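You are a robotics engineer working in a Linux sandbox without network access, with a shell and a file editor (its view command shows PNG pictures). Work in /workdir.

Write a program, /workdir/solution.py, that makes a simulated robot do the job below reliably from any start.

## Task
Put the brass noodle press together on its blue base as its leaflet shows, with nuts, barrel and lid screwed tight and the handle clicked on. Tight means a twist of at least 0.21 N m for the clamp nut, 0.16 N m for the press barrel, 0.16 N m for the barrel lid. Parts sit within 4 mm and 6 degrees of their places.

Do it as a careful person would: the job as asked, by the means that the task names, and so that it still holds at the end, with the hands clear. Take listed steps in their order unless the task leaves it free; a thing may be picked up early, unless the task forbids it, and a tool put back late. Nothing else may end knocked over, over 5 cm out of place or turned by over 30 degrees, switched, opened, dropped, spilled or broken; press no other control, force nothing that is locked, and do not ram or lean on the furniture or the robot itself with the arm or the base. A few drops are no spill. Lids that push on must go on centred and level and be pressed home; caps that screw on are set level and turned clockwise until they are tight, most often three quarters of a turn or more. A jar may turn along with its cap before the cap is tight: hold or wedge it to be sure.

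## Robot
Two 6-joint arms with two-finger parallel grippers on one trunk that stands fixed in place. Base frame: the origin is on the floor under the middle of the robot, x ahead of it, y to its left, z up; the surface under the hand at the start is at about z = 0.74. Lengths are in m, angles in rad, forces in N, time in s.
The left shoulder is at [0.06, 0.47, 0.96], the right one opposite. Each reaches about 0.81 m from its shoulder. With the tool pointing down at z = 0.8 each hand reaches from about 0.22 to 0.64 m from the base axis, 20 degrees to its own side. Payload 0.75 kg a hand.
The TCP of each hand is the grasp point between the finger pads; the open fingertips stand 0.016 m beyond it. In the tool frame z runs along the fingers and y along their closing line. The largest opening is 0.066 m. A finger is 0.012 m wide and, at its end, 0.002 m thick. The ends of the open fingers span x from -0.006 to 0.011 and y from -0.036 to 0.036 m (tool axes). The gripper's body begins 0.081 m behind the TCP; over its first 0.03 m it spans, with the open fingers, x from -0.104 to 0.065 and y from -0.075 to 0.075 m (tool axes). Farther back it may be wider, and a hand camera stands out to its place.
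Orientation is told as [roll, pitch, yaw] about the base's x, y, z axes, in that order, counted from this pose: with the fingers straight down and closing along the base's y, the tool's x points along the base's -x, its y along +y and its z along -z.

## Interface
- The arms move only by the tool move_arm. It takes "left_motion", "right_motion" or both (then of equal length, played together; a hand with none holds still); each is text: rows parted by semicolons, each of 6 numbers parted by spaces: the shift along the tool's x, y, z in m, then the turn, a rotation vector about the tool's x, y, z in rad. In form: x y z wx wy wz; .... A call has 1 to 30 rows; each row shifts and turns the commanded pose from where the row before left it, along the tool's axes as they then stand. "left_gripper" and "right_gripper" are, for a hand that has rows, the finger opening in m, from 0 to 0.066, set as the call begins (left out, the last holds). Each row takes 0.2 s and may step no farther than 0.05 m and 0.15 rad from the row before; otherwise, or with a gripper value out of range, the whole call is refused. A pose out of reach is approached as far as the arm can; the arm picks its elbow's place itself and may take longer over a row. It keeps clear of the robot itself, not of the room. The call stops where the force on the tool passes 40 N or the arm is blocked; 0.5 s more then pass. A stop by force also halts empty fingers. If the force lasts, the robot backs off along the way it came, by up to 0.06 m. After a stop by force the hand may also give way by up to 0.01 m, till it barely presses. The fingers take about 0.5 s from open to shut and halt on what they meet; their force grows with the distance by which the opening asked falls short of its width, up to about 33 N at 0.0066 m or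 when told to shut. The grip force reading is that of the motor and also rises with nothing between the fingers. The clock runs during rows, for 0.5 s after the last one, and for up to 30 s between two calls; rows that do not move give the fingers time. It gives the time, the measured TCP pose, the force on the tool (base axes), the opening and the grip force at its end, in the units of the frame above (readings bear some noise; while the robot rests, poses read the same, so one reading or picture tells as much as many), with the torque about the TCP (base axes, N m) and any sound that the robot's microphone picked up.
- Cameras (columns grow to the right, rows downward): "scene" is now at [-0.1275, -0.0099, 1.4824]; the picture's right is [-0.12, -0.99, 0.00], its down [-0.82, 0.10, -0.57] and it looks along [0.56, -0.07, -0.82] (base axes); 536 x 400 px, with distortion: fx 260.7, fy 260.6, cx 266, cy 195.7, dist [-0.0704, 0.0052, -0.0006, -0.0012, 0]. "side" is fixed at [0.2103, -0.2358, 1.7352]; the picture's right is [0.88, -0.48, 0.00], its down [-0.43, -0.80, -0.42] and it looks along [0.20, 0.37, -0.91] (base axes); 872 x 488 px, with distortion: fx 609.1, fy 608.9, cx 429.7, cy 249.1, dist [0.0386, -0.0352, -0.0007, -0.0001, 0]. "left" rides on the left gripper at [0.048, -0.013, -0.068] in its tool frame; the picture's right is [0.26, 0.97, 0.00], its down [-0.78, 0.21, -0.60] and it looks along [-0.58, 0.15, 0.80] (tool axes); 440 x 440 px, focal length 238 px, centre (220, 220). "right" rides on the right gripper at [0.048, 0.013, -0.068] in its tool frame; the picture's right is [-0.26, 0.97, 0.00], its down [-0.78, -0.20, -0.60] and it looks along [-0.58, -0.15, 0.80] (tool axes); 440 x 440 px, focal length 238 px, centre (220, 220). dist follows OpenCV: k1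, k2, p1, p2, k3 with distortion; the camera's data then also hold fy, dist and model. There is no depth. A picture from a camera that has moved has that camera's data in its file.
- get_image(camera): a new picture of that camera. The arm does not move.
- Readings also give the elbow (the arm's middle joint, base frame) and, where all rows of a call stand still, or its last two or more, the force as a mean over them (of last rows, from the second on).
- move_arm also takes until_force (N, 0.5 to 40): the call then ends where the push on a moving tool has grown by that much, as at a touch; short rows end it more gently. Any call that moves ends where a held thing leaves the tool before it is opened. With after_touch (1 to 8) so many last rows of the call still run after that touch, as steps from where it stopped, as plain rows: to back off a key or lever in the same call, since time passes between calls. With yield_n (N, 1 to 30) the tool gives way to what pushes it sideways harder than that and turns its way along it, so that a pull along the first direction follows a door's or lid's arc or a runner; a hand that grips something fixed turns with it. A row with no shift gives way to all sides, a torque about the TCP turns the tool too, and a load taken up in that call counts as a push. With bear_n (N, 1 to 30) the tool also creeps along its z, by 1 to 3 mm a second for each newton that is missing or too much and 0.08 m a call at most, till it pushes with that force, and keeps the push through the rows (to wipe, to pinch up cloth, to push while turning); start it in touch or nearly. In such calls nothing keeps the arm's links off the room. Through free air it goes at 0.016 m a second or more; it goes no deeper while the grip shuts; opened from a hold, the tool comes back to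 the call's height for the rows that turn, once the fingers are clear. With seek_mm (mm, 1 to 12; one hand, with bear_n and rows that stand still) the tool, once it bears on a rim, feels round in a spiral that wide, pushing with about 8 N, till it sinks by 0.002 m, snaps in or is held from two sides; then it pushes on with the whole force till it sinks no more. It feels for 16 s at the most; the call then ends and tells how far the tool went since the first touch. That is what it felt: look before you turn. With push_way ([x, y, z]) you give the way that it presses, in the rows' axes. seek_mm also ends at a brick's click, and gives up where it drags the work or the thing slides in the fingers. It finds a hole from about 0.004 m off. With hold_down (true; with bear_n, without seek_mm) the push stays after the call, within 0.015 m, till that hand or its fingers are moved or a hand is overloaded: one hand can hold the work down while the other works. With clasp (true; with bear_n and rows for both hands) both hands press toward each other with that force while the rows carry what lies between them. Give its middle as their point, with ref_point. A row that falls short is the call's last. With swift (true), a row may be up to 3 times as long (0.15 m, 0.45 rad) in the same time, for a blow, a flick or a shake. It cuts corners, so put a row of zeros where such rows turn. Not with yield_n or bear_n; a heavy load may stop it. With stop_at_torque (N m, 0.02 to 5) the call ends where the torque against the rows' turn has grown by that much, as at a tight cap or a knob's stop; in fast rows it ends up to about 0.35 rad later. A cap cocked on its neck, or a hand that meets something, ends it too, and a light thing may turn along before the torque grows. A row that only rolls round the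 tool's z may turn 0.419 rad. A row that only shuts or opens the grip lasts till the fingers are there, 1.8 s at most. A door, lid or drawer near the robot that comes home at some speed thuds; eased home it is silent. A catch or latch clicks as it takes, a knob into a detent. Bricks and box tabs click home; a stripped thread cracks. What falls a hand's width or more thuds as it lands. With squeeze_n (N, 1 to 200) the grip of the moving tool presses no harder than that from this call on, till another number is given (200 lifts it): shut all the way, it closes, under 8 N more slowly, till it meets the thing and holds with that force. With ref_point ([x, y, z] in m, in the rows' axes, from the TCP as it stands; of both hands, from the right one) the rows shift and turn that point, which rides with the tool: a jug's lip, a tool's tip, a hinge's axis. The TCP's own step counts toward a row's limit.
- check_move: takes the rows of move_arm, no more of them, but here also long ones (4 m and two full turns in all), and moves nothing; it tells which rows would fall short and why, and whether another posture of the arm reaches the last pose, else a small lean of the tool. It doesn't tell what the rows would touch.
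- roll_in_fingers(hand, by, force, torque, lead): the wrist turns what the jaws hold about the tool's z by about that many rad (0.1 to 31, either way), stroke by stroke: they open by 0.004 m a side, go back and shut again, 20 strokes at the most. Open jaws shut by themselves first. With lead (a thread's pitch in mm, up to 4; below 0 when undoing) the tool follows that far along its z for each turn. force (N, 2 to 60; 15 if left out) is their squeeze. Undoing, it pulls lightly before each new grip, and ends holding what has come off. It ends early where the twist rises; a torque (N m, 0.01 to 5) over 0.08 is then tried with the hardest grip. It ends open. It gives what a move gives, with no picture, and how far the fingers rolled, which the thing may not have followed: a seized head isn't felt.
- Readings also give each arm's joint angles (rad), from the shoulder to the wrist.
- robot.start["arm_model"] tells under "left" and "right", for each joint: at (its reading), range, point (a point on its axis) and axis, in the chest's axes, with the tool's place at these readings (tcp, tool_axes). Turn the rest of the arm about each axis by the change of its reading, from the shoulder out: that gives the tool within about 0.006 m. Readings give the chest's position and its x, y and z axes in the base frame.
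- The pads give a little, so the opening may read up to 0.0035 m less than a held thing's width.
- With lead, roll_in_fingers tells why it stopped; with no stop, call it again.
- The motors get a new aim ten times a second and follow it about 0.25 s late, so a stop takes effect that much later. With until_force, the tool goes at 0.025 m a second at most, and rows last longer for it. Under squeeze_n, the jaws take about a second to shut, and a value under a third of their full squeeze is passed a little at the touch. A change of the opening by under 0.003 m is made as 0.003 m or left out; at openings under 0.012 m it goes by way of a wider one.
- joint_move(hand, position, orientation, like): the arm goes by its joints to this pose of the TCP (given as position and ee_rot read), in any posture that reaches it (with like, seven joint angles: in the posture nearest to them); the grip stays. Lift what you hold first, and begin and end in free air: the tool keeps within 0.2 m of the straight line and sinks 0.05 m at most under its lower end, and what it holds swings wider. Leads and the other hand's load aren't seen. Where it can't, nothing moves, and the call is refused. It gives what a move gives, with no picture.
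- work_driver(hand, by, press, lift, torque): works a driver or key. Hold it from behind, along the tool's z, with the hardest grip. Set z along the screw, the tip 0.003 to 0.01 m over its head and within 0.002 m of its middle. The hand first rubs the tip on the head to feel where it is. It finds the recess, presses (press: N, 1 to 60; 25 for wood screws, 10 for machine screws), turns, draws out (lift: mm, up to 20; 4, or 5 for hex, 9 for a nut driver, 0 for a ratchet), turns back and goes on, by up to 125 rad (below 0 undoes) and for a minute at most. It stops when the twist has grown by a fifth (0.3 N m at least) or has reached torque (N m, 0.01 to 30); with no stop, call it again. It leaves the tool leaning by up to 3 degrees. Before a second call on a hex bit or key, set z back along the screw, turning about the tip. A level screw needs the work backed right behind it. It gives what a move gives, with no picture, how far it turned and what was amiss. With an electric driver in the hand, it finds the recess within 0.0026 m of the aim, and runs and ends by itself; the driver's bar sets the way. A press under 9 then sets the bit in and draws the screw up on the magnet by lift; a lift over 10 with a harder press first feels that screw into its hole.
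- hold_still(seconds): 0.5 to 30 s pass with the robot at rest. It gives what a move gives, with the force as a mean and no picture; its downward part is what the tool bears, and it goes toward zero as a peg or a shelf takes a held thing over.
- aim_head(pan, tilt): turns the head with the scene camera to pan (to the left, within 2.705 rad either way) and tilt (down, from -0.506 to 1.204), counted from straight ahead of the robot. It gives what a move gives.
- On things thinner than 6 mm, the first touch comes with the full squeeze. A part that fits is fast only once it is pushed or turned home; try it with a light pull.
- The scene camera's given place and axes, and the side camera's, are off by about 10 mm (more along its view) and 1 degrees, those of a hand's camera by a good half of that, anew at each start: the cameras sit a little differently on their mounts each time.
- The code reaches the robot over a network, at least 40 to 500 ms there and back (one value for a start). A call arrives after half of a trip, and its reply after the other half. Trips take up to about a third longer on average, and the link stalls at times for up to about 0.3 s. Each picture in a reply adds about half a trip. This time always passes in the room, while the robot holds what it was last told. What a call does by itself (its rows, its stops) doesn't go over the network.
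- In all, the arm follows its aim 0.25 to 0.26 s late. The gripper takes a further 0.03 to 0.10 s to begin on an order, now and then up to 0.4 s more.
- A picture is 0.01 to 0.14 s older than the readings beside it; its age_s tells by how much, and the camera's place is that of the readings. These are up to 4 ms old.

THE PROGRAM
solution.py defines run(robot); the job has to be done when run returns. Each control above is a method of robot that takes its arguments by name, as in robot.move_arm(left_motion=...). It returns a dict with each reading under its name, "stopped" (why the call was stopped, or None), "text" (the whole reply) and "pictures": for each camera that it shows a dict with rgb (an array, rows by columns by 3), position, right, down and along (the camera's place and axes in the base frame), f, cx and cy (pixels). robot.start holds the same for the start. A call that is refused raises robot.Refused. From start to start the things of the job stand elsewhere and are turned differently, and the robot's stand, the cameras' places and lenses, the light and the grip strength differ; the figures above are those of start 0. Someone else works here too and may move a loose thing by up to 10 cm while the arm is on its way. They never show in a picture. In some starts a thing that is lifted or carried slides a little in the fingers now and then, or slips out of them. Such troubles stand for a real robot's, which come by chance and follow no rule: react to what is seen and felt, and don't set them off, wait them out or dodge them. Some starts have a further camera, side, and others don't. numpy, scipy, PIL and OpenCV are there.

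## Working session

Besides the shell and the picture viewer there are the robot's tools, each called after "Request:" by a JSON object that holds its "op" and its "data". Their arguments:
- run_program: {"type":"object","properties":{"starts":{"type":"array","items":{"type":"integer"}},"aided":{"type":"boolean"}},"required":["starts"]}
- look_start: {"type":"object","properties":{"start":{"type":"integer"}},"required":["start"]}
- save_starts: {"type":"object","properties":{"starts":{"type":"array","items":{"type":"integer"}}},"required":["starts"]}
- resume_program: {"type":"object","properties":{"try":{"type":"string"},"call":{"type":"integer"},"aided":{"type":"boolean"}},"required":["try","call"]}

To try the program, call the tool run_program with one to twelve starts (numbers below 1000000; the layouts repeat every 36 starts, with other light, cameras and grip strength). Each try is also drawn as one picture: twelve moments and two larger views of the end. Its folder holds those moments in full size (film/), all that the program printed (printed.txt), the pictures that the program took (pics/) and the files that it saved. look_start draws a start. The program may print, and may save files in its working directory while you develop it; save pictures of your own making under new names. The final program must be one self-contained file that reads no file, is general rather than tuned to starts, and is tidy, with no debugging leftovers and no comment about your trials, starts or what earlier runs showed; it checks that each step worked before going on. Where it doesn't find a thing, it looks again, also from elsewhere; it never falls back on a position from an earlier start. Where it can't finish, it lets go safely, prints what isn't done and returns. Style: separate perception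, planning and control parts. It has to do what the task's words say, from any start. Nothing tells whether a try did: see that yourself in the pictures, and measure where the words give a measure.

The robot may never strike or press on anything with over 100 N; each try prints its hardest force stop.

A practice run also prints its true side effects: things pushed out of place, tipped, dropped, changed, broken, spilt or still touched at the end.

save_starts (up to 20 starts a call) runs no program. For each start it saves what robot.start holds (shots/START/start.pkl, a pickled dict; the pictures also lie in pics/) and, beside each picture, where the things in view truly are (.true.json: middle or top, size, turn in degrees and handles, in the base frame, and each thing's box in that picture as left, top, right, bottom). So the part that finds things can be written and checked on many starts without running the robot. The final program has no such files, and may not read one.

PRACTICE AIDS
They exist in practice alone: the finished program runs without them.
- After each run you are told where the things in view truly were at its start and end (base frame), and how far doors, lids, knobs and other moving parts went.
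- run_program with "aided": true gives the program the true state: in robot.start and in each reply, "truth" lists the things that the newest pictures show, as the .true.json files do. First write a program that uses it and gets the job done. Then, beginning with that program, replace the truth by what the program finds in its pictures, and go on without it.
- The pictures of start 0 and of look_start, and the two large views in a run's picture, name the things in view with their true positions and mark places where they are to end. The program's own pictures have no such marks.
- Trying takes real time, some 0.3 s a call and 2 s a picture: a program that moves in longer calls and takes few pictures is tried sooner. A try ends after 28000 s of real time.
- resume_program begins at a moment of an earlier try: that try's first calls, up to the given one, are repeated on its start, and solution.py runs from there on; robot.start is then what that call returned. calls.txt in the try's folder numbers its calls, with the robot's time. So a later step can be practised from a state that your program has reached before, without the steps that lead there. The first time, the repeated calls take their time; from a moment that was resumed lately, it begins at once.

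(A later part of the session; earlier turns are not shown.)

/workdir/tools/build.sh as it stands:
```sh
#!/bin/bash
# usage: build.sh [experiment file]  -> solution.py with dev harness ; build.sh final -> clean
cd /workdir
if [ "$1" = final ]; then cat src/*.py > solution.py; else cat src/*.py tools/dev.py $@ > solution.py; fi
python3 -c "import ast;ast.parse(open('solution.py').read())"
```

```bash
cd /workdir && cat src/f_handling.py src/g_job.py
```

```text
# ======================================================================================
# Control: taking, carrying and putting down
# ======================================================================================

PARKED = np.array([0.15, -0.5, 1.75, 0.0, 1.75, 0.0])


class Handler:
    def __init__(self, link, finder, planner):
        self.world, self.link, self.finder, self.planner = link.world, link, finder, planner
        self.arms = {hand: Arm(hand, link) for hand in HANDS}
        self.grasps = dict.fromkeys(HANDS)

    def held_by(self, arm):
        return next((t for t in self.world.known() if t.parent is arm.model), None)

    def expect(self, arm, finished):
        """Checks that a motion ran to its end, and that the hand still has what it carries."""
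        held = self.held_by(arm)
        if held and (self.link.stopped_by("left the tool") or arm.opening < self.grasps[arm.name].width - 0.008):
            self.lose(held)
        if not finished:
            raise Trouble("the %s hand was stopped" % arm.name)

    def lose(self, thing):
        T = thing.pose()
        self.world.put(thing, shifted(self.planner.rest_like(thing, T), np.r_[T[:2, 3], TABLE]), on_table_spread(0.01))
        thing.missed = True
        raise Trouble("the %s slipped out of the fingers" % thing.name)

    def travel(self, arm, joints, opening=None):
        held = self.held_by(arm)
        points, room = gripper_points(max(arm.opening, opening or 0))
        if held:
            cargo = held.shape.outline(held.local)[::2]
            points, room = np.vstack([points, cargo]), np.r_[room, np.zeros(len(cargo))]
        far = norm((forward(arm.name, joints) - forward(arm.name, arm.joints))[:2, 3]) > 0.04
        lowest = TABLE + (0.16 if far and not held else 0)
        path = self.planner.route(arm.model, joints, (points, room), self.planner.obstacles(held), lowest)
        self.expect(arm, arm.follow(path, grip=opening))

    def rise(self, arm, height):
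        steps = np.linspace(0, height, int(height / 0.012) + 2)[1:]
        self.expect(arm, arm.follow([self.planner.lifted(arm.model, arm.joints, up, 0) for up in steps]))

    def park(self, arm):
        if np.abs(arm.joints - PARKED).max() > 0.1:
            self.travel(arm, PARKED)

    def use(self, hand):
        """The arm of a hand, with the other one out of its way."""
        for other in self.arms.values():
            if other.name != hand.name:
                self.park(other)
        return self.arms[hand.name]

    def look(self, arm):
        view = arm.look()
        self.finder.follow(view)
        held = self.held_by(arm)
        if held and self.finder.is_absent(view, held):
            self.lose(held)
        if self.world["base"].missed and held:
            raise Trouble("the base is not where it was")
        return view

    def approach(self, move, height):
        """Brings the open hand over the thing of a move; returns the arm."""
        arm, thing = self.use(move.hand), move.start.thing
        tool = move.start.stance(move.hand, move.grasp).tool
        thing.local = spun(thing.local, heading((inverse(thing.pose()) @ tool @ inverse(move.grasp.tool))[:3, 0]))
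        before = thing.place
        self.travel(arm, arm.model.joints_to_reach(raised(tool, height)), move.grasp.opening)
        self.grasps[arm.name] = move.grasp
        self.look(arm)
        if thing.missed or self.world["base"].missed or norm(thing.place - before) > 0.008:
            raise Trouble("the %s is not where it was" % thing.name)
        return arm

    def take_hold(self, arm, thing, tool):
        """Lowers the open fingers round a thing and shuts them."""
        height = arm.pose()[2, 3] - tool[2, 3]
        if height > 5 * MM:
            arm.settle(raised(tool, height), 1.2 * MM, PINCH, tries=2)
            self.expect(arm, arm.move(raised(tool, 1.5 * MM), step=0.007))
            if arm.pose()[2, 3] > tool[2, 3] + 5 * MM:
                raise Trouble("the fingers came down on something at the %s" % thing.name)
        arm.settle(tool, 0.8 * MM, PINCH, tries=3)
        if not -0.0055 < arm.grip(0) - self.grasps[arm.name].width < 0.003:
            raise Trouble("the %s is not between the fingers" % thing.name)

    def pick(self, move):
        thing, grasp = move.start.thing, move.grasp
        arm = self.approach(move, APPROACH)
        self.take_hold(arm, thing, thing.pose() @ grasp.tool)
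        local = inverse(arm.pose()) @ thing.pose()
        local[1, 3] -= apply(local @ grasp.tool, PINCH)[1]
        self.world.put(thing, arm.pose() @ local, IN_HAND_SPREAD, arm.model)
        self.rise(arm, 0.03)
        self.look(arm)
        return arm

    def stance_with(self, arm, place):
        """The pose that the held thing is to take at a place, and the stance for it, as it lies in the hand."""
        for grasp in (self.grasps[arm.name].as_held(place.thing), self.grasps[arm.name]):
            stance = place.stance(arm.model, grasp)
            if stance.cost < np.inf:
                return stance.tool @ inverse(grasp.tool), stance
        raise Trouble("the %s lies badly in the hand" % place.thing.name)

    def let_go(self, arm):
        arm.relax()
        arm.grip(self.grasps[arm.name].opening)

    def put_down(self, arm, place):
        thing = place.thing
        T, _ = self.stance_with(arm, place)

        def tool(height):
            at = T @ inverse(thing.local)
            tips = apply(at, finger_points(arm.opening, 1).tolist() + finger_points(arm.opening, -1).tolist())
            return raised(at, height + max(0, TABLE - tips[:, 2].min()))

        self.travel(arm, arm.model.joints_to_reach(tool(0.025)))
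        self.look(arm)
        self.expect(arm, arm.move(tool(0.004), step=0.007))
        self.expect(arm, arm.push([tool(0.002), tool(0)], 2))
        self.world.put(thing, T, on_table_spread(2.5 * MM, 3 * DEG))
        self.let_go(arm)
        self.rise(arm, APPROACH)
        self.look(arm)

    def recover(self):
        """After a trouble: puts down what a hand holds, and leaves both hands open and clear."""
        for arm in self.arms.values():
            held, grasp = self.held_by(arm), self.grasps[arm.name]
            if held:
                over_seat = self.planner.seat_place(held)
                near = norm((held.place - over_seat.T[:3, 3])[:2]) < 0.03
                self.rise(arm, max(0.005, near * (over_seat.T[2, 3] + over_seat.rise - held.place[2])))
                self.look(arm)
                self.put_down(arm, self.planner.way_down(held, arm.model, grasp))
            elif grasp and arm.pose()[2, 3] < TABLE + 0.3:
                self.let_go(arm)
                self.rise(arm, APPROACH)


# ======================================================================================
# Control: seating, screwing and clicking the parts
# ======================================================================================

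SEATED_SPREAD = np.r_[[1.5 * DEG] * 3, [1.2 * MM] * 3]
TURN_STEP = 0.11
STOP_TORQUE = 0.3
FIRM_READING = 0.45


class Fitter(Handler):
    def height_of(self, part):
        return part.place[2] - self.world["base"].place[2]

    def is_seated(self, part):
        return part.known and part.parent is self.world["base"]

    def insert(self, arm, place):
        """Lowers the held part onto its seat and keeps hold of it; returns the stance that it has there."""
        part, seat, base = place.thing, place.seat, self.world["base"]
        T, stance = self.stance_with(arm, place)
        aim = inverse(base.pose()) @ T

        def tool(guide, height, aside=(0, 0)):
            T = base.pose() @ aim
            if guide != "base":
                T[:2, 3] = apply(self.world[guide].pose(), (0, 0, self.world[guide].shape.height))[:2]
            return shifted(T, np.r_[aside, height - seat.rests]) @ inverse(part.local)

        height, guide = seat.gates[0]
        self.travel(arm, arm.model.joints_to_reach(tool(guide, height + 0.015)))
        self.look(arm)
        self._check_hold(arm, part, tool(guide, seat.rests), tool(guide, height))
        for height, guide in seat.gates:
            self._pass_gate(arm, part, functools.partial(tool, guide), height, max(seat.rests, height - 0.007))
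        way = np.arange(self.height_of(part), seat.rests, -0.004)
        self.expect(arm, arm.push([tool(guide, h) for h in np.r_[way, seat.rests]], 3))
        if self.height_of(part) > seat.rests + 3 * MM:
            self._wiggle(arm, part, functools.partial(tool, guide), seat.rests + 3 * MM)
        self.world.put(part, tool(guide, seat.rests) @ part.local, SEATED_SPREAD, base)
        return stance

    def _check_hold(self, arm, part, *tools):
        """Makes sure that the hand, holding a part as it does now, can take these poses."""
        body, obstacles = gripper_points(arm.opening), self.planner.obstacles(part)
        for T in tools:
            joints = arm.model.joints_to_reach(T)
            if not within_limits(joints) or joints[2] < 0.42 or self.planner.clearance(arm.model, joints, body, obstacles) < -3 * MM:
                raise Trouble("the %s lies badly in the hand" % part.name)

    def _pass_gate(self, arm, part, tool, gate, below):
        """Takes a part from over a rim to the height `below` it."""
        self.expect(arm, arm.move(tool(gate + 4 * MM), step=0.005, free=self.height_of(part) < gate + 0.02))
        arm.settle(tool(gate + 3 * MM), 0.8 * MM, part.local[:3, 3], tries=2)
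        self.look(arm)
        arm.settle(tool(gate + 3 * MM), 0.5 * MM, part.local[:3, 3], tries=4)
        self.expect(arm, arm.push([tool(h) for h in np.linspace(gate + 3 * MM, below, 6)], 1.5))
        if self.height_of(part) > (gate + below) / 2:
            self._wiggle(arm, part, tool, (gate + below) / 2)

    def _wiggle(self, arm, part, tool, through):
        """Bears lightly on a part and moves it round in widening circles until it sinks under a height."""
        for radius in (1.0 * MM, 2.0 * MM, 3.0 * MM, 4.0 * MM):
            for half in (0, np.pi):
                angles = half + np.arange(1, 7) * np.pi / 6
                self.expect(arm, arm.push([tool(through - MM, (radius * np.cos(a), radius * np.sin(a))) for a in angles], 3))
                if self.height_of(part) < through:
                    return
        raise Trouble("the %s does not go onto its seat" % part.name)

    def _arc(self, part, tool, angle):
        """Tool poses that turn a part clockwise by an angle and follow its thread."""
        seat, middle = SEATS[part.name], part.place
        spare = max(0.0, self.height_of(part) - seat.home)
        return [shifted(pose(rot_z(-a)) @ shifted(tool, -middle), middle - UP * min(spare, seat.pitch * a / (2 * np.pi)))
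                for a in np.linspace(0, angle, int(abs(angle) / TURN_STEP) + 2)]

    def _turn(self, arm, part, tool, angle):
        """Turns the gripped part and lets go; returns the tool poses passed, and whether the part resisted."""
        arc = self._arc(part, tool, angle)
        finished = arm.push(arc[1:], 2, stop_at_torque=STOP_TORQUE if angle > 0 else 1.0)
        resisted = self.link.stopped_by("torque") or finished and angle > 0 and arm.twist() > FIRM_READING
        if not finished:
            if not resisted:
                raise Trouble("the hand was stopped in turning the %s" % part.name)
            arc = arc[:1 + int(np.argmin([norm(twist_between(arm.pose(), T)[:3]) for T in arc]))]
        self.let_go(arm)
        part.local = raised(part.local, arc[-1][2, 3] - arc[0][2, 3])
        self.world.loosen(part, np.r_[[0.3 * DEG] * 3, 0.3 * MM, 0.3 * MM, 0.7 * MM])
        return arc, resisted

    def start_thread(self, arm, part, stroke):
        """Gives a part that is still in the fingers its first turn."""
        self._turn(arm, part, arm.pose(), max(stroke, SPIN_STEP))

    def screw_home(self, part):
        """Turns a seated part stroke by stroke until, right down on its seat, it has twice stopped the hand."""
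        seat, move = SEATS[part.name], self.planner.hold_in_place(part)
        stroke = move.start.stance(move.hand, move.grasp).stroke
        arm = self.approach(move, move.start.rise)
        turn = (self.planner.seat_pose(part.name, 0)[:3, :3].T @ move.start.stance(move.hand, move.grasp).tool[:3, :3]
                @ move.grasp.tool[:3, :3].T)

        def tool():
            return pose(self.world["base"].pose()[:3, :3] @ turn, part.place) @ move.grasp.tool

        turned, stops = 0.0, 0
        while turned < 2 * np.pi * ((seat.rests - seat.home) / seat.pitch + 3):
            self.take_hold(arm, part, tool())
            arc, resisted = self._turn(arm, part, tool(), min(stroke, 1.2) if stops else stroke)
            turned += TURN_STEP * len(arc)
            stops = stops + 1 if resisted else 0
            self.expect(arm, arm.follow([arm.model.joints_to_reach(T) for T in arc[::-1]]))
            self.look(arm)
            if self.world["base"].missed:
                raise Trouble("the base is not where it was")
            if stops >= 2:
                if self.height_of(part) < seat.home + 2 * MM:
                    self.rise(arm, APPROACH)
                    return
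                self._back_off(arm, part, tool, stroke, turned + np.pi)
                raise Trouble("the %s jammed on its thread" % part.name)
        if self.height_of(part) > seat.rests - MM:
            self.world.put(part, part.pose(), SEATED_SPREAD)
        raise Trouble("the %s does not get tight" % part.name)

    def _back_off(self, arm, part, tool, stroke, angle):
        """Undoes a part that has started crooked."""
        for _ in range(int(angle / stroke) + 1):
            arc = self._arc(part, tool(), stroke)
            self.expect(arm, arm.follow([arm.model.joints_to_reach(T) for T in arc]))
            self.take_hold(arm, part, arc[-1])
            self._turn(arm, part, arc[-1], -stroke)
            self.look(arm)

    def click_home(self, arm, part):
        """Presses the gripped part down, harder and harder, until it snaps in."""
        seat, tool, self.link.sounds = SEATS[part.name], arm.pose(), ""
        for force in (6, 10, 14, 18, 22, 26, 30):
            height = min(arm.pose()[2, 3], tool[2, 3]) - 1.5 * MM
            finished = arm.push([raised(tool, height - tool[2, 3])] * 2, force)
            if "snap" in self.link.sounds or not finished or tool[2, 3] - arm.pose()[2, 3] > seat.rests - seat.home + 4 * MM:
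                break
        part.local[2, 3] = seat.home if "snap" in self.link.sounds else seat.rests

    def inspect(self, arm, part, heights):
        """Lifts the open hand and checks that a part sits at one of these heights on its seat."""
        base, before = self.world["base"], part.pose()
        self.rise(arm, 0.02)
        view = self.look(arm)
        tries = [raised(before, height - self.height_of(part)) for height in heights]
        tries.sort(key=lambda T: -self.world.search([view], part.shape, T, 4 * MM, 0, part)[0])
        if not self.finder.confirm(view, part, tries[0], SEATED_SPREAD, base, 8 * MM):
            self.lose(part)
        miss = twist_between(self.planner.seat_pose(part.name, self.height_of(part)), part.pose())
        turned = abs(wrap(heading(part.local[:3, 0]), part.shape.period)) if part.shape.period else 0.0
        if (norm(miss[3:]) > 2.8 * MM or angle_between(part.local[:3, 2], UP) > 4 * DEG or turned > 4 * DEG
                or self.height_of(part) > max(heights) + 2.5 * MM):
            self.world.put(part, part.pose(), SEATED_SPREAD)
            raise Trouble("the %s sits askew" % part.name)


# ======================================================================================
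# The job
# ======================================================================================

SURVEY = {
    "left": [((0, 0), (0, 1.0, -1.0)), ((-0.13, 0.18), (-0.8, 0.6)), ((0.06, 0.2), (-0.9,))],
    "right": [((0, 0), (0, 1.0, -1.0)), ((0.1, -0.26), (-0.9, 0.5)), ((-0.15, -0.15), (0.8, -0.9)), ((-0.08, -0.38), (0,))],
}
SURVEY_BOX = np.array([(-0.35, -0.62), (0.35, 0.42)])
TRIES_PER_PART = 10


class Job:
    def __init__(self, robot):
        self.world = World(robot.start, PARTS + BYSTANDERS)
        self.link, self.finder, self.planner = Link(robot, self.world), Finder(self.world), Planner(self.world)
        self.fitter = Fitter(self.link, self.finder, self.planner)
        self.base, self.done = self.world["base"], []
        for name, hand in self.world.hands.items():
            self.world.calibrate_mount(hand, [View(robot.start["pictures"][name])])

    def spot_base(self):
        for arm in self.fitter.arms.values():
            self.fitter.park(arm)
        for pan, tilt in ((0, 0.85), (0.3, 0.75), (-0.3, 1.0)):
            self.link.call("aim_head", pan=pan, tilt=tilt)
            T = blue_plate(View(self.link.picture("scene")))
            if T is not None:
                self.world.put(self.base, T, on_table_spread(0.015, 3 * DEG))
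                return
        raise Trouble("the blue base is not to be seen")

    def go_and_look(self, hand, point, turns):
        """Takes a hand to each of some viewpoints over a point, and yields its arm there."""
        for turn in turns:
            joints = self.planner.viewpoint(hand, np.r_[point[:2], TABLE], turn)
            if joints is not None:
                arm = self.fitter.use(hand)
                self.fitter.travel(arm, joints, OPEN)
                yield arm

    def survey(self):
        """Sets both hands' cameras right on the base, and finds what lies round it."""
        self.spot_base()
        views = []
        for name, ((_, turns), *others) in SURVEY.items():
            hand, aligned = self.world.hands[name], 0
            for arm in self.go_and_look(hand, self.base.place, turns):
                view = arm.look()
                if self.finder.align(view, self.base, *((0.015, 3 * DEG) if aligned else (0.055, 9 * DEG))):
                    views, aligned = views + [view], aligned + 1
            if aligned < 2:
                raise Trouble("the %s camera does not find the base" % name)
            for offset, turns in others:
                views += [self.fitter.look(arm) for arm in self.go_and_look(hand, self.base.place[:2] + offset, turns)]
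        middle = self.base.place[:2]
        self.finder.find([self.world["leaflet"]], views, middle + (0.12, -0.3), middle + (0.45, 0.3), 0.3)
        self.finder.find_on_table([self.world[n] for n in PARTS + BYSTANDERS[1:]], views, *middle + SURVEY_BOX)
        self.finder.outline_table(views, *middle + SURVEY_BOX)

    def missing(self):
        return [t for t in map(self.world.things.get, PARTS) if not t.known or t.missed]

    def views_round(self, point, turns):
        hand = min(self.world.hands.values(), key=lambda h: norm(SHOULDER[h.name][:2] - point[:2]))
        return [self.fitter.look(arm) for arm in self.go_and_look(hand, point, turns)]

    def find_missing(self):
        """Looks for lost parts: round where they were, then on the press, then all over the table."""
        for part in self.missing():
            if part.known and part.missed:
                last = part.pose()
                views = self.views_round(last[:3, 3], (0, 1.1, -1.1))
                box = last[:2, 3] + [[-0.17], [0.17]]
                part.local = None
                self.finder.find_on_table([part], views, *box)
                if not part.known and part is not self.base and norm((last[:3, 3] - self.base.place)[:2]) < 0.2:
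                    self.find_on_press(part, views, box)
        if not self.base.known:
            self.spot_base()
        views, middle = [], self.base.place[:2]
        for offset in ((0.12, -0.3), (-0.12, -0.3), (-0.17, -0.05), (0.15, 0), (0.1, 0.22), (-0.14, 0.22)):
            unknown = [t for t in self.missing() if not t.known]
            if unknown:
                views = self.views_round(middle + offset, (0.6, -0.6))
                self.finder.find_on_table(unknown, views, *middle + offset + [[-0.2], [0.2]])
        for part in self.missing():
            raise Trouble("the %s is not to be found" % part.name)

    def find_on_press(self, part, views, box):
        seat = SEATS[part.name]
        for view in views:
            if not part.known:
                T = self.planner.seat_pose(part.name, seat.rests)
                self.finder.confirm(view, part, T, SEATED_SPREAD, self.base, 3 * MM)
        for level in (0.015, 0.0195, 0.094):
            if not part.known:
                self.finder.find([part], views, *box, 0.5, level)

    def seat(self, part):
        """Brings a part onto its seat, by way of the table where one grasp will not do."""
        fitter, seat = self.fitter, SEATS[part.name]
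        for stops in range(8):
            self.find_missing()
            if fitter.is_seated(part):
                return
            move = self.planner.next_move(part, 2.5 + 1.5 * stops)
            arm = fitter.pick(move)
            if not move.goal.seat:
                fitter.put_down(arm, move.goal)
                continue
            stance = fitter.insert(arm, move.goal)
            if seat.pitch:
                fitter.start_thread(arm, part, stance.stroke)
            else:
                if seat.home < seat.rests:
                    fitter.click_home(arm, part)
                fitter.let_go(arm)
            fitter.inspect(arm, part, {seat.rests, seat.home} if not seat.pitch else {seat.rests})
        raise Trouble("the %s does not get to its seat" % part.name)

    def fit(self, part):
        fitter, seat = self.fitter, SEATS[part.name]
        self.seat(part)
        if seat.pitch:
            fitter.screw_home(part)
        elif fitter.height_of(part) > seat.home + 2.5 * MM:
            move = self.planner.hold_in_place(part)
            arm = fitter.approach(move, move.start.rise)
            fitter.take_hold(arm, part, part.pose() @ move.grasp.tool)
            fitter.click_home(arm, part)
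            fitter.let_go(arm)
            fitter.inspect(arm, part, {seat.rests, seat.home})
            if fitter.height_of(part) > seat.home + 2.5 * MM:
                raise Trouble("the %s does not click home" % part.name)
        self.done.append(part.name)

    def persist(self, step, tries):
        """Does a step, and after a trouble gets the hands clear and begins it again."""
        for attempt in range(tries):
            try:
                return step()
            except Trouble as trouble:
                if attempt == tries - 1:
                    raise
                print("Once more, since %s." % trouble)
                self.clear_hands()

    def clear_hands(self):
        for _ in range(3):
            with contextlib.suppress(Trouble):
                return self.fitter.recover()

    def run(self):
        try:
            self.persist(self.survey, 3)
            for name in SEATS:
                self.persist(functools.partial(self.fit, self.world[name]), TRIES_PER_PART)
            print("The press is put together.")
        except Trouble as trouble:
            print("Given up, since %s. Not done: %s." % (trouble, ", ".join(n for n in SEATS if n not in self.done)))
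            self.clear_hands()
        for arm in self.fitter.arms.values():
            with contextlib.suppress(Trouble):
                self.fitter.park(arm)


def run(robot):
    Job(robot).run()
```

```bash
cd /workdir && tools/build.sh exp/full.py && python3 -c "import solution" && echo ok
```

```text
ok
```

Request:
{"op": "run_program", "data": {"starts": [16,20,21]}}

```text
start 16: the program ran to its end; ended at 1070 s after 527 calls; force stops 0; side effects: none; picture: runs/016_start16/film.png
truly, at the start (base frame, m): press base middle [0.429, -0.028, 0.794], turned -89.0 degrees; enamel dish middle [0.44, 0.196, 0.755], turned 177.0 degrees; press bridge middle [0.256, 0.218, 0.748], turned 80.0 degrees; pierced die middle [0.389, -0.309, 0.748], turned 113.0 degrees; plunger middle [0.454, -0.233, 0.803], turned 97.0 degrees; clamp nut middle [0.316, 0.009, 0.747], turned -30.0 degrees; clamp nut middle [0.226, -0.252, 0.747], turned -72.0 degrees; press barrel middle [0.306, -0.076, 0.767], turned 88.0 degrees; barrel lid middle [0.561, -0.235, 0.749], turned 109.0 degrees; cross handle middle [0.295, -0.227, 0.754], turned -107.0 degrees; pot stand middle [0.435, -0.48, 0.811], turned -90.0 degrees; flame spreader middle [0.275, -0.415, 0.754], turned -90.0 degrees; filler cap middle [0.275, -0.5, 0.748], turned 90.0 degrees; press leaflet middle [0.631, 0.044, 0.873], turned -93.0 degrees; wick knob middle [0.275, -0.575, 0.749], turned 90.0 degrees
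truly, at the end (base frame, m): press base middle [0.428, -0.028, 0.794], turned -89.0 degrees; enamel dish middle [0.429, -0.028, 0.772], turned -121.0 degrees; press bridge middle [0.429, -0.028, 0.833], turned -89.0 degrees; pierced die middle [0.429, -0.028, 0.843], turned -157.0 degrees; plunger middle [0.454, -0.233, 0.803], turned 97.0 degrees; clamp nut middle [0.427, 0.05, 0.842], turned -174.0 degrees; clamp nut middle [0.429, -0.106, 0.842], turned 75.0 degrees; press barrel middle [0.429, -0.028, 0.888], turned 58.0 degrees; barrel lid middle [0.561, -0.235, 0.749], turned 109.0 degrees; cross handle middle [0.295, -0.227, 0.754], turned -107.0 degrees; pot stand middle [0.435, -0.48, 0.811], turned -90.0 degrees; flame spreader middle [0.275, -0.415, 0.754], turned -90.0 degrees; filler cap middle [0.275, -0.5, 0.748], turned 90.0 degrees; wick knob middle [0.275, -0.575, 0.749], turned 90.0 degrees
Once more, since the dish does not go onto its seat.
Once more, since the right hand was stopped.
Once more, since the right hand was stopped.
Once more, since the right hand was stopped.
Once more, since the fingers came down on something at the nut 2.
Once more, since the fingers came down on something at the barrel.
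Once more, since the fingers came down on something at the barrel.
Once more, since the right hand was stopped.
Once more, since the barrel slipped out of the fingers.
Once more, since the blue base is not to be seen.
Once more, since the blue base is not to be seen.
Once more, since the blue base is not to be seen.
Once more, since the blue base is not to be seen.
Once more, since the blue base is not to be seen.
Given up, since the blue base is not to be seen. Not done: barrel, plunger, lid, handle.

start 20: the program crashed; ended at 277 s after 132 calls; force stops 0; side effects: tambi nut1 is still touched; picture: runs/016_start20/film.png
truly, at the start (base frame, m): press base middle [0.43, 0.032, 0.794], turned 74.0 degrees; enamel dish middle [0.496, 0.259, 0.755], turned 73.0 degrees; press bridge middle [0.292, 0.197, 0.748], turned -91.0 degrees; pierced die middle [0.307, -0.221, 0.748], turned -99.0 degrees; plunger middle [0.525, -0.224, 0.803], turned 23.0 degrees; clamp nut middle [0.217, 0.312, 0.747], turned 95.0 degrees; clamp nut middle [0.249, 0.039, 0.747], turned -169.0 degrees; press barrel middle [0.423, -0.161, 0.787], turned -83.0 degrees; barrel lid middle [0.428, -0.253, 0.749], turned -116.0 degrees; cross handle middle [0.26, -0.056, 0.754], turned 132.0 degrees; pot stand middle [0.435, -0.43, 0.811], turned -90.0 degrees; flame spreader middle [0.275, -0.365, 0.754], turned -90.0 degrees; press leaflet middle [0.71, 0.093, 0.873], turned -97.0 degrees; filler cap middle [0.275, -0.45, 0.748], turned 90.0 degrees
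truly, at the end (base frame, m): press base middle [0.43, 0.032, 0.794], turned 74.0 degrees; enamel dish middle [0.429, 0.033, 0.772], turned 37.0 degrees; press bridge middle [0.429, 0.034, 0.833], turned 74.0 degrees; pierced die middle [0.307, -0.221, 0.748], turned -99.0 degrees; plunger middle [0.525, -0.224, 0.803], turned 23.0 degrees; clamp nut middle [0.217, 0.312, 0.747], turned 95.0 degrees; clamp nut middle [0.278, -0.437, 1.141], turned 120.0 degrees; press barrel middle [0.423, -0.161, 0.787], turned -83.0 degrees; barrel lid middle [0.428, -0.253, 0.749], turned -116.0 degrees; cross handle middle [0.26, -0.056, 0.754], turned 132.0 degrees; pot stand middle [0.435, -0.43, 0.811], turned -90.0 degrees; filler cap middle [0.275, -0.45, 0.748], turned 90.0 degrees; flame spreader middle [0.275, -0.365, 0.754], turned -90.0 degrees; wick knob middle [0.275, -0.525, 0.749], turned 90.0 degrees
, since the blue base is not to be seen.
Traceback (most recent call last):
  File "solution.py", line 1992, in persist
    return step()
  File "solution.py", line 2142, in g
    try: out = f(*a, **k)
               ~^^^^^^^^^
  File "solution.py", line 1974, in fit
    self.seat(part)
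    ~~~~~~~~~^^^^^^
  File "solution.py", line 1954, in seat
    self.find_missing()
    ~~~~~~~~~~~~~~~~~^^
  File "solution.py", line 2142, in g
    try: out = f(*a, **k)
               ~^^^^^^^^^
  File "solution.py", line 1930, in find_missing
    self.spot_base()
    ~~~~~~~~~~~~~~^^
  File "solution.py", line 1881, in spot_base
    raise Trouble("the blue base is not to be seen")
<run_path>.Trouble: the blue base is not to be seen

During handling of the above exception, another exception occurred:

Traceback (most recent call last):
  File "solution.py", line 2164, in run
    LOG = open('dev.txt', 'w'); r = DevRobot(robot, *REPLAY); job = Job(r); trace(job, r); job.run(); log('END', r.n, r.last['time_s'], 'cpu', _time.process_time())
                                                                                           ~~~~~~~^^
  File "solution.py", line 2008, in run
    self.persist(functools.partial(self.fit, self.world[name]), TRIES_PER_PART)
    ~~~~~~~~~~~~^^^^^^^^^^^^^^^^^^^^^^^^^^^^^^^^^^^^^^^^^^^^^^^^^^^^^^^^^^^^^^^
  File "solution.py", line 1997, in persist
    self.clear_hands()
    ~~~~~~~~~~~~~~~~^^
  File "solution.py", line 2142, in g
    try: out = f(*a, **k)
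               ~^^^^^^^^^
  File "solution.py", line 2002, in clear_hands
    return self.fitter.recover()
           ~~~~~~~~~~~~~~~~~~~^^
  File "solution.py", line 1679, in recover
    over_seat = self.planner.seat_place(held)
  File "solution.py", line 1217, in seat_place
    return Place(self, part, self.seat_pose(part.name, seat.rests), seat.gates[0][0] - seat.rests + 0.008, seat)
                             ~~~~~~~~~~~~~~^^^^^^^^^^^^^^^^^^^^^^^
  File "solution.py", line 1213, in seat_pose
    return self.world["base"].pose() @ pose(p=(SEATS[name].x, 0, height))
           ~~~~~~~~~~~~~~~~~~~~~~~~~~^~~~~~~~~~~~~~~~~~~~~~~~~~~~~~~~~~~~
ValueError: matmul: Input operand 0 does not have enough dimensions (has 0, gufunc core with signature (n?,k),(k,m?)->(n?,m?) requires 1)

start 21: the program ran to its end; ended at 343 s after 197 calls; force stops 0; side effects: none; picture: runs/016_start21/film.png
truly, at the start (base frame, m): press base middle [0.41, 0.125, 0.794], turned -90.0 degrees; enamel dish middle [0.455, 0.335, 0.755], turned 9.0 degrees; press bridge middle [0.272, 0.326, 0.748], turned -96.0 degrees; pierced die middle [0.283, -0.163, 0.748], turned -90.0 degrees; plunger middle [0.526, 0.061, 0.803], turned -60.0 degrees; clamp nut middle [0.28, 0.072, 0.747], turned -1.0 degrees; clamp nut middle [0.52, -0.189, 0.747], turned 99.0 degrees; press barrel middle [0.395, -0.067, 0.767], turned -178.0 degrees; barrel lid middle [0.537, -0.123, 0.749], turned -8.0 degrees; cross handle middle [0.287, -0.041, 0.754], turned -83.0 degrees; pot stand middle [0.435, -0.33, 0.811], turned -90.0 degrees; flame spreader middle [0.275, -0.265, 0.754], turned -90.0 degrees; filler cap middle [0.275, -0.35, 0.748], turned 90.0 degrees; wick knob middle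 [0.275, -0.425, 0.749], turned 90.0 degrees; press leaflet middle [0.708, 0.165, 0.873], turned -88.0 degrees
truly, at the end (base frame, m): press base middle [0.41, 0.125, 0.794], turned -90.0 degrees; enamel dish middle [0.411, 0.125, 0.772], turned -14.0 degrees; press bridge middle [0.533, 0.209, 0.749], turned -90.0 degrees; pierced die middle [0.283, -0.163, 0.748], turned -90.0 degrees; plunger middle [0.526, 0.061, 0.803], turned -60.0 degrees; clamp nut middle [0.28, 0.072, 0.747], turned -1.0 degrees; clamp nut middle [0.52, -0.189, 0.747], turned 99.0 degrees; press barrel middle [0.395, -0.067, 0.767], turned -178.0 degrees; barrel lid middle [0.537, -0.123, 0.749], turned -8.0 degrees; cross handle middle [0.287, -0.041, 0.754], turned -83.0 degrees; pot stand middle [0.435, -0.33, 0.811], turned -90.0 degrees; wick knob middle [0.275, -0.425, 0.749], turned 90.0 degrees; filler cap middle [0.275, -0.35, 0.748], turned 90.0 degrees; stove tank middle [0.41, -0.575, 0.798], turned -90.0 degrees; flame spreader middle [0.275, -0.265, 0.754], turned -90.0 degrees
Once more, since the base is not where it was.
Once more, since the bridge does not go onto its seat.
Once more, since the bridge does not go onto its seat.
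Once more, since the fingers came down on something at the bridge.
Once more, since the fingers came down on something at the bridge.
Once more, since the fingers came down on something at the bridge.
Once more, since the fingers came down on something at the bridge.
Once more, since the fingers came down on something at the bridge.
Once more, since the fingers came down on something at the bridge.
Given up, since the fingers came down on something at the bridge. Not done: bridge, nut 1, nut 2, die, barrel, plunger, lid, handle.
```

```bash
cd /workdir && cut -c1-230 runs/016_start16/dev.txt | head -230
```

```text
0 t0 survey 
12        look l 0.3deg 0.5mm ba:0.60
14        look l 0.3deg 0.4mm ba:0.68
16        look l 0.1deg 0.5mm ba:0.64
25        look r 0.0deg 0.0mm
27        look r 0.3deg 1.3mm ba:0.82
29        look r 0.0deg 1.0mm ba:0.71
31        look r 0.1deg 0.3mm ba:0.70
33        look r 0.0deg 0.0mm
      things base [ 0.437 -0.024  0.794]; dish [0.449 0.2   0.755]; bridge [0.265 0.222 0.749]; nut 1 [ 0.235 -0.248  0.748]; nut 2 [0.325 0.013 0.748]; die [ 0.399 -0.305  0.748]; barrel [ 0.315 -0.071  0.767]L; plunger [ 0.463 -
33 t76 fit dish 
33 t76  find_missing 
33 t76  pick move(dish left c0.1 tilt0 ->seat) 
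33 t76   approach move(dish left c0.1 tilt0 ->seat) 0.035 
37        look l 0.1deg 1.3mm di:0.69
43        look l 0.0deg 0.0mm di*0.67
43 t120  insert left 
46        look l 0.2deg 0.9mm ba:0.51 di*0.58(12.6mm 12.2deg) nu2:0.64
46 t133   _pass_gate left dish 0.021 0.017 
50        look l 0.1deg 0.3mm ba:0.57 di*0.44 nu2:0.52
55 t143    _wiggle left dish 0.019 w1.4 F[ 0 -6 13] M-0.26 dish[-3.3  2.2 24.8] lean[ 0.5 -0.2]
63      TROUBLE in _wiggle the dish does not go onto its seat w1.4 F[  2 -12   8] M-0.12 dish[-4.   2.3 23.8] lean[ 0.  -0.7]
63     TROUBLE in _pass_gate the dish does not go onto its seat w1.4 F[  2 -12   8] M-0.12 dish[-4.   2.3 23.8] lean[ 0.  -0.7]
63    TROUBLE in insert the dish does not go onto its seat w1.4 F[  2 -12   8] M-0.12 dish[-4.   2.3 23.8] lean[ 0.  -0.7]
63   TROUBLE in fit the dish does not go onto its seat 
63 t158 clear_hands 
65        look l 0.1deg 0.6mm ba:0.64 di*0.47 nu2:0.57
65 t158  put_down left 
67        look l 0.0deg 0.0mm di*0.61
69 t170   let_go left w1.4 F[2 0 9] M-0.01
73        look l 0.0deg 0.7mm di:0.38
      after put_down w22.2 F[ 0  0 -6] M0.02
73 t174 fit dish 
73 t174  find_missing 
73 t174  pick move(dish left c0.1 tilt0 ->seat) 
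73 t174   approach move(dish left c0.1 tilt0 ->seat) 0.035 
75        look l 0.0deg 0.6mm di:0.30
83        look l 0.0deg 0.0mm ba:0.07 di*0.52
83 t186  insert left 
85        look l 0.2deg 0.8mm ba:0.56 di*0.55 nu2:0.60
85 t194   _pass_gate left dish 0.021 0.017 
89        look l 0.1deg 0.5mm ba:0.66 di*0.57 nu2:0.56
      after _pass_gate w2.6 F[ 3 -4  3] M0.00 dish[-0.5  0.8 19. ] lean[0.2 0.1]
      after insert w2.6 F[ 0 -1  4] M0.07
95 t205  let_go left w2.6 F[ 0 -1  4] M0.07
97 t207  inspect left dish 
99        look l 0.1deg 0.6mm ba:0.63 di:0.83 nu2:0.60
      after inspect w21.4 F[ 3 -3 -5] M-0.05 dish[ 0.6 -0.5 16.7] lean[-0.2 -0.6]
99 t208  find_missing 
99 t208 fit bridge 
99 t208  find_missing 
99 t208  pick move(bridge left c1.5 tilt22 ->seat) 
99 t208   approach move(bridge left c1.5 tilt22 ->seat) 0.035 
102        look l 0.2deg 1.0mm br:0.61
110        look l 0.0deg 0.0mm br*0.60
110 t226  insert left 
113        look l 0.1deg 0.9mm ba:0.80 br*0.52 ba:0.76 ha:0.36
113 t241   _pass_gate left bridge 0.109 0.102 
117        look l 0.1deg 0.3mm ba:0.82 br*0.53 ba:0.77 ha:0.34
      after _pass_gate w57.6 F[ 2 -3  1] M0.03 bridge[ 1.3  0.8 99.1] lean[-0.4  0.1]
      after insert w57.6 F[ 6 -5  7] M0.03
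122 t252  let_go left w57.6 F[ 6 -5  7] M0.03
124 t254  inspect left bridge 
126        look l 0.1deg 0.2mm ba:0.60 di:0.77 br:0.53 ba:0.78
      after inspect w65.9 F[ 1  1 -4] M-0.03 bridge[-0.1 -0.7 85. ] lean[-0.6  0.6]
126 t255  find_missing 
126 t255 fit nut 1 
126 t255  find_missing 
126 t255  pick move(nut 1 right c0.3 tilt8 ->seat) 
126 t255   approach move(nut 1 right c0.3 tilt8 ->seat) 0.035 
131        look r 0.2deg 1.8mm ba:0.61 nu1:0.76 ba:0.68 ha:0.72
   !! [134] right hand out of reach, approached as far as the arm can: row 3 (row 3: the arm would meet the robot's body; short by 0.005 m and 0.0 rad)
134    TROUBLE in pick the right hand was stopped 
134   TROUBLE in fit the right hand was stopped 
134 t278 clear_hands 
134 t278  let_go right w44.0 F[1 0 3] M0.14
137 t282 fit nut 1 
137 t282  find_missing 
137 t282  pick move(nut 1 right c0.3 tilt8 ->seat) 
137 t282   approach move(nut 1 right c0.3 tilt8 ->seat) 0.035 
139        look r 0.1deg 0.1mm ba:0.64 nu1:0.77 ba:0.72 ha:0.70
   !! [140] right hand out of reach, approached as far as the arm can: row 3 (row 3: the arm would meet the robot's body; short by 0.005 m and 0.0 rad)
140    TROUBLE in pick the right hand was stopped 
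140   TROUBLE in fit the right hand was stopped 
140 t286 clear_hands 
140 t286  let_go right w44.0 F[1 0 3] M0.13
143 t289 fit nut 1 
143 t289  find_missing 
143 t289  pick move(nut 1 right c0.3 tilt7 ->seat) 
143 t289   approach move(nut 1 right c0.3 tilt7 ->seat) 0.035 
145        look r 0.1deg 0.6mm ba:0.64 nu1:0.75 ba:0.73 ha:0.69
   !! [148] right hand out of reach, approached as far as the arm can: row 3 (row 3: the arm would meet the robot's body; short by 0.006 m and 0.0 rad)
148    TROUBLE in pick the right hand was stopped 
148   TROUBLE in fit the right hand was stopped 
148 t294 clear_hands 
148 t294  let_go right w44.0 F[0 1 3] M-0.07
151 t298 fit nut 1 
151 t298  find_missing 
151 t298  pick move(nut 1 right c0.3 tilt7 ->seat) 
151 t298   approach move(nut 1 right c0.3 tilt7 ->seat) 0.035 
153        look r 0.1deg 0.3mm ba:0.65 nu1:0.77 ba:0.69 ha:0.69
   !! [156] right hand out of reach, approached as far as the arm can: row 1 (row 1: the arm would meet the robot's body; short by 0.004 m and 0.017 rad)
   !! [157] right hand out of reach, approached as far as the arm can: row 1 (row 1: the arm would meet the robot's body; short by 0.006 m and 0.017 rad)
   !! [158] right hand out of reach, approached as far as the arm can: row 1 (row 1: the arm would meet the robot's body; short by 0.006 m and 0.017 rad)
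161        look r 0.1deg 0.2mm ba:0.63 nu1*0.64 ba:0.73 ha:0.73
161 t308  insert right 
164        look r 0.2deg 1.5mm ba:0.81 di:0.79 br:0.64 nu1*0.52 ba:0.71 pl:0.66
164 t316   _pass_gate right nut 1 0.109 0.104 
168        look r 0.1deg 0.1mm ba:0.79 di:0.84 br:0.65 nu1*0.53 ba:0.71 pl:0.64
170 t323    _wiggle right nut 1 0.1065 w28.2 F[-1 -2  4] M0.01 nut 1[-77.2  -0.1 106.9] lean[-0.3  0. ]
      after _wiggle w27.0 F[ 8  8 -1] M-0.05 nut 1[-77.9   0.7 103.4] lean[ 0.1 -0.4]
      after _pass_gate w27.0 F[ 8  8 -1] M-0.05 nut 1[-77.9   0.7 103.4] lean[ 0.1 -0.4]
      after insert w27.0 F[-6 -7  2] M0.06
172 t326  _turn right nut 1 5.585 
174 t337   let_go right w26.9 F[7 5 2] M0.13
      turned 328 
176 t340  inspect right nut 1 
178        look r 0.3deg 1.1mm ba:0.73 di:0.74 br:0.63 nu1:0.55 nu2:0.70 di:0.66 ba:0.81 li:0.78 ha:0.53
      after inspect w43.8 F[ 0  0 -5] M0.00 nut 1[-76.6  -1.2 104.4] lean[-0.3  1.2]
178 t341  find_missing 
178 t341  screw_home nut 1 
178 t341   approach move(nut 1 right c0.3 tilt0) 0.021 
181        look r 0.1deg 0.7mm ba:0.75 di:0.76 br:0.66 nu1:0.45 nu2:0.71 ba:0.76 pl:0.63 ha:0.57
185 t358   _turn right nut 1 5.76 
187 t370    let_go right w28.5 F[8 7 1] M0.14
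      turned 340 
192        look r 0.2deg 0.6mm ba:0.70 br:0.66 nu1:0.56 nu2:0.70 ba:0.73 pl:0.59 ha:0.62
196 t389   _turn right nut 1 5.76 
198 t401    let_go right w29.0 F[9 7 1] M0.11
      turned 340 
203        look r 0.1deg 0.3mm ba:0.75 br:0.66 nu1:0.59 nu2:0.69 ba:0.73 pl:0.54 ha:0.60
207 t420   _turn right nut 1 5.76 
209 t435    let_go right w26.9 F[3 1 0] M0.16
      turned 340 
214        look r 0.1deg 0.2mm ba:0.69 br:0.66 nu1:0.58 nu2:0.72 ba:0.71 pl:0.56 ha:0.60
218 t453   _turn right nut 1 5.76 
220 t466    let_go right w27.0 F[9 7 3] M0.12
      turned 340 
225        look r 0.0deg 0.3mm ba:0.73 br:0.68 nu1:0.59 nu2:0.75 ba:0.72 pl:0.57 ha:0.62
227 t484   _turn right nut 1 5.76 
229 t497    let_go right w28.6 F[4 4 0] M0.19
      turned 340 
234        look r 0.1deg 0.6mm ba:0.75 br:0.68 nu1:0.61 nu2:0.72 ba:0.73 pl:0.60 ha:0.63
238 t515   _turn right nut 1 5.76 
   !! [240] stopped in row 12 (right hand): the torque grew by the amount asked; the commanded pose is now the measured one
240 t526    let_go right w27.0 F[-2 -2 -1] M-0.10
      turned 258 RESISTED
245        look r 0.1deg 0.3mm ba:0.73 br:0.67 nu1:0.58 nu2:0.75 ba:0.73 pl:0.56 ha:0.62
247 t541   _turn right nut 1 1.2 
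   !! [248] stopped in row 7 (right hand): the torque grew by the amount asked; the commanded pose is now the measured one
248 t543    let_go right w27.2 F[1 1 0] M-0.09
      turned 32 RESISTED
252        look r 0.1deg 0.4mm ba:0.73 br:0.69 nu1:0.55 nu2:0.75 ba:0.71 pl:0.62 ha:0.63
253 t549 fit nut 2 
253 t549  find_missing 
253 t549  pick move(nut 2 left c0.3 tilt0 ->seat) 
253 t549   approach move(nut 2 left c0.3 tilt0 ->seat) 0.035 
258        look l 0.1deg 0.4mm ba:0.58 nu2:0.63 ba:0.64 ha:0.49
261    TROUBLE in pick the fingers came down on something at the nut 2 
261   TROUBLE in fit the fingers came down on something at the nut 2 
261 t572 clear_hands 
261 t572  let_go left w44.0 F[ 1 -1  2] M-0.02
264 t575 fit nut 2 
264 t575  find_missing 
264 t575  pick move(nut 2 left c0.3 tilt0 ->seat) 
264 t575   approach move(nut 2 left c0.3 tilt0 ->seat) 0.035 
266        look l 0.0deg 0.4mm ba:0.63 di:0.88 nu2:0.66 ba:0.61 ha:0.41
271        look l 0.1deg 1.0mm ba:0.67 nu2*0.67 ba:0.64 ha:0.42
271 t584  insert left 
274        look l 0.2deg 1.4mm ba:0.67 di:0.80 br:0.57 nu2*0.40 ba:0.65
274 t593   _pass_gate left nut 2 0.109 0.104 
278        look l 0.1deg 0.4mm ba:0.71 br:0.59 nu2*0.47 ba:0.61
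283 t604    _wiggle left nut 2 0.1065 w29.0 F[-4  5  5] M0.04 nut 2[ 77.1  -1.3 108.6] lean[0.1 0.2]
      after _wiggle w29.0 F[-2  1 -2] M0.06 nut 2[ 77.8  -0.8 105.8] lean[-0.4 -0.1]
      after _pass_gate w29.0 F[-2  1 -2] M0.06 nut 2[ 77.8  -0.8 105.8] lean[-0.4 -0.1]
      after insert w29.0 F[-4  3  1] M0.02
288 t612  _turn left nut 2 5.585 
290 t624   let_go left w29.0 F[ 6 -6  0] M0.14
      turned 328 
292 t627  inspect left nut 2 
294        look l 0.1deg 0.8mm ba:0.75 di:0.83 br:0.63 nu2:0.44(1.7mm 1.2deg) ba:0.75
      after inspect w43.8 F[-1  1 -5] M-0.08 nut 2[ 77.5  -1.4 103.5] lean[0.8 0.7]
294 t628  find_missing 
294 t628  screw_home nut 2 
294 t628   approach move(nut 2 left c0.3 tilt0) 0.021 
297        look l 0.3deg 1.2mm ba:0.78 di:0.77 br:0.61 nu2:0.39 ba:0.63
304 t647   _turn left nut 2 5.585 
306 t659    let_go left w29.0 F[ 15 -16   0] M0.15
      turned 328 
311        look l 0.1deg 0.5mm ba:0.72 br:0.64 nu2:0.44 ba:0.53
315 t677   _turn left nut 2 5.585 
317 t689    let_go left w28.6 F[ 1 -1  0] M0.09
      turned 328 
322        look l 0.1deg 0.2mm ba:0.73 br:0.61 nu2:0.44 ba:0.55
326 t707   _turn left nut 2 5.585 
328 t719    let_go left w26.9 F[  9 -11   3] M0.05
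      turned 328 
333        look l 0.0deg 0.1mm ba:0.73 br:0.63 nu2:0.46 ba:0.56
337 t737   _turn left nut 2 5.585 
339 t748    let_go left w26.9 F[ 12 -14   0] M0.09
      turned 328 
344        look l 0.0deg 0.2mm ba:0.75 br:0.62 nu2:0.42 ba:0.56
348 t767   _turn left nut 2 5.585 
350 t780    let_go left w26.9 F[ 5 -6  1] M0.12
      turned 328 
355        look l 0.0deg 0.2mm ba:0.78 br:0.58 nu2:0.48 ba:0.52
357 t796   _turn left nut 2 5.585 
   !! [359] stopped in row 13 (left hand): the torque grew by the amount asked; the commanded pose is now the measured one
359 t810    let_go left w26.9 F[-5  8 -1] M-0.37
      turned 271 RESISTED
364        look l 0.0deg 0.2mm ba:0.78 br:0.60 nu2:0.41 ba:0.49
368 t827   _turn left nut 2 1.2 
   !! [369] stopped in row 3 (left hand): the torque grew by the amount asked; the commanded pose is now the measured one
369 t828    let_go left w28.3 F[-1  2  0] M-0.16
      turned 13 RESISTED
373        look l 0.1deg 0.3mm ba:0.74 br:0.61 nu2:0.40 ba:0.56
374 t833 fit die 
374 t833  find_missing 
374 t833  pick move(die right c0.4 tilt7 ->seat) 
374 t833   approach move(die right c0.4 tilt7 ->seat) 0.035 
378        look r 0.1deg 1.3mm ba:0.63 di:0.65 di:0.67 pl:0.56
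387        look r 0.2deg 0.3mm ba:0.60 di*0.65 pl:0.55
387 t858  insert right 
390        look r 0.2deg 0.6mm ba:0.84 di:0.73 br:0.50 nu1:0.54 nu2:0.52 di*0.65 ba:0.73
390 t868   _pass_gate right die 0.1017 0.095 
394        look r 0.0deg 0.5mm ba:0.86 di:0.79 br:0.59 nu1:0.45 nu2:0.54 di*0.66 ba:0.75
      after _pass_gate w39.8 F[-1 -4  4] M0.08 die[-0.6 -1.1 96.6] lean[-0.3  0.2]
      after insert w39.8 F[-3 -7  3] M0.11
400 t879  let_go right w39.8 F[-3 -7  3] M0.11
402 t881  inspect right die 
```

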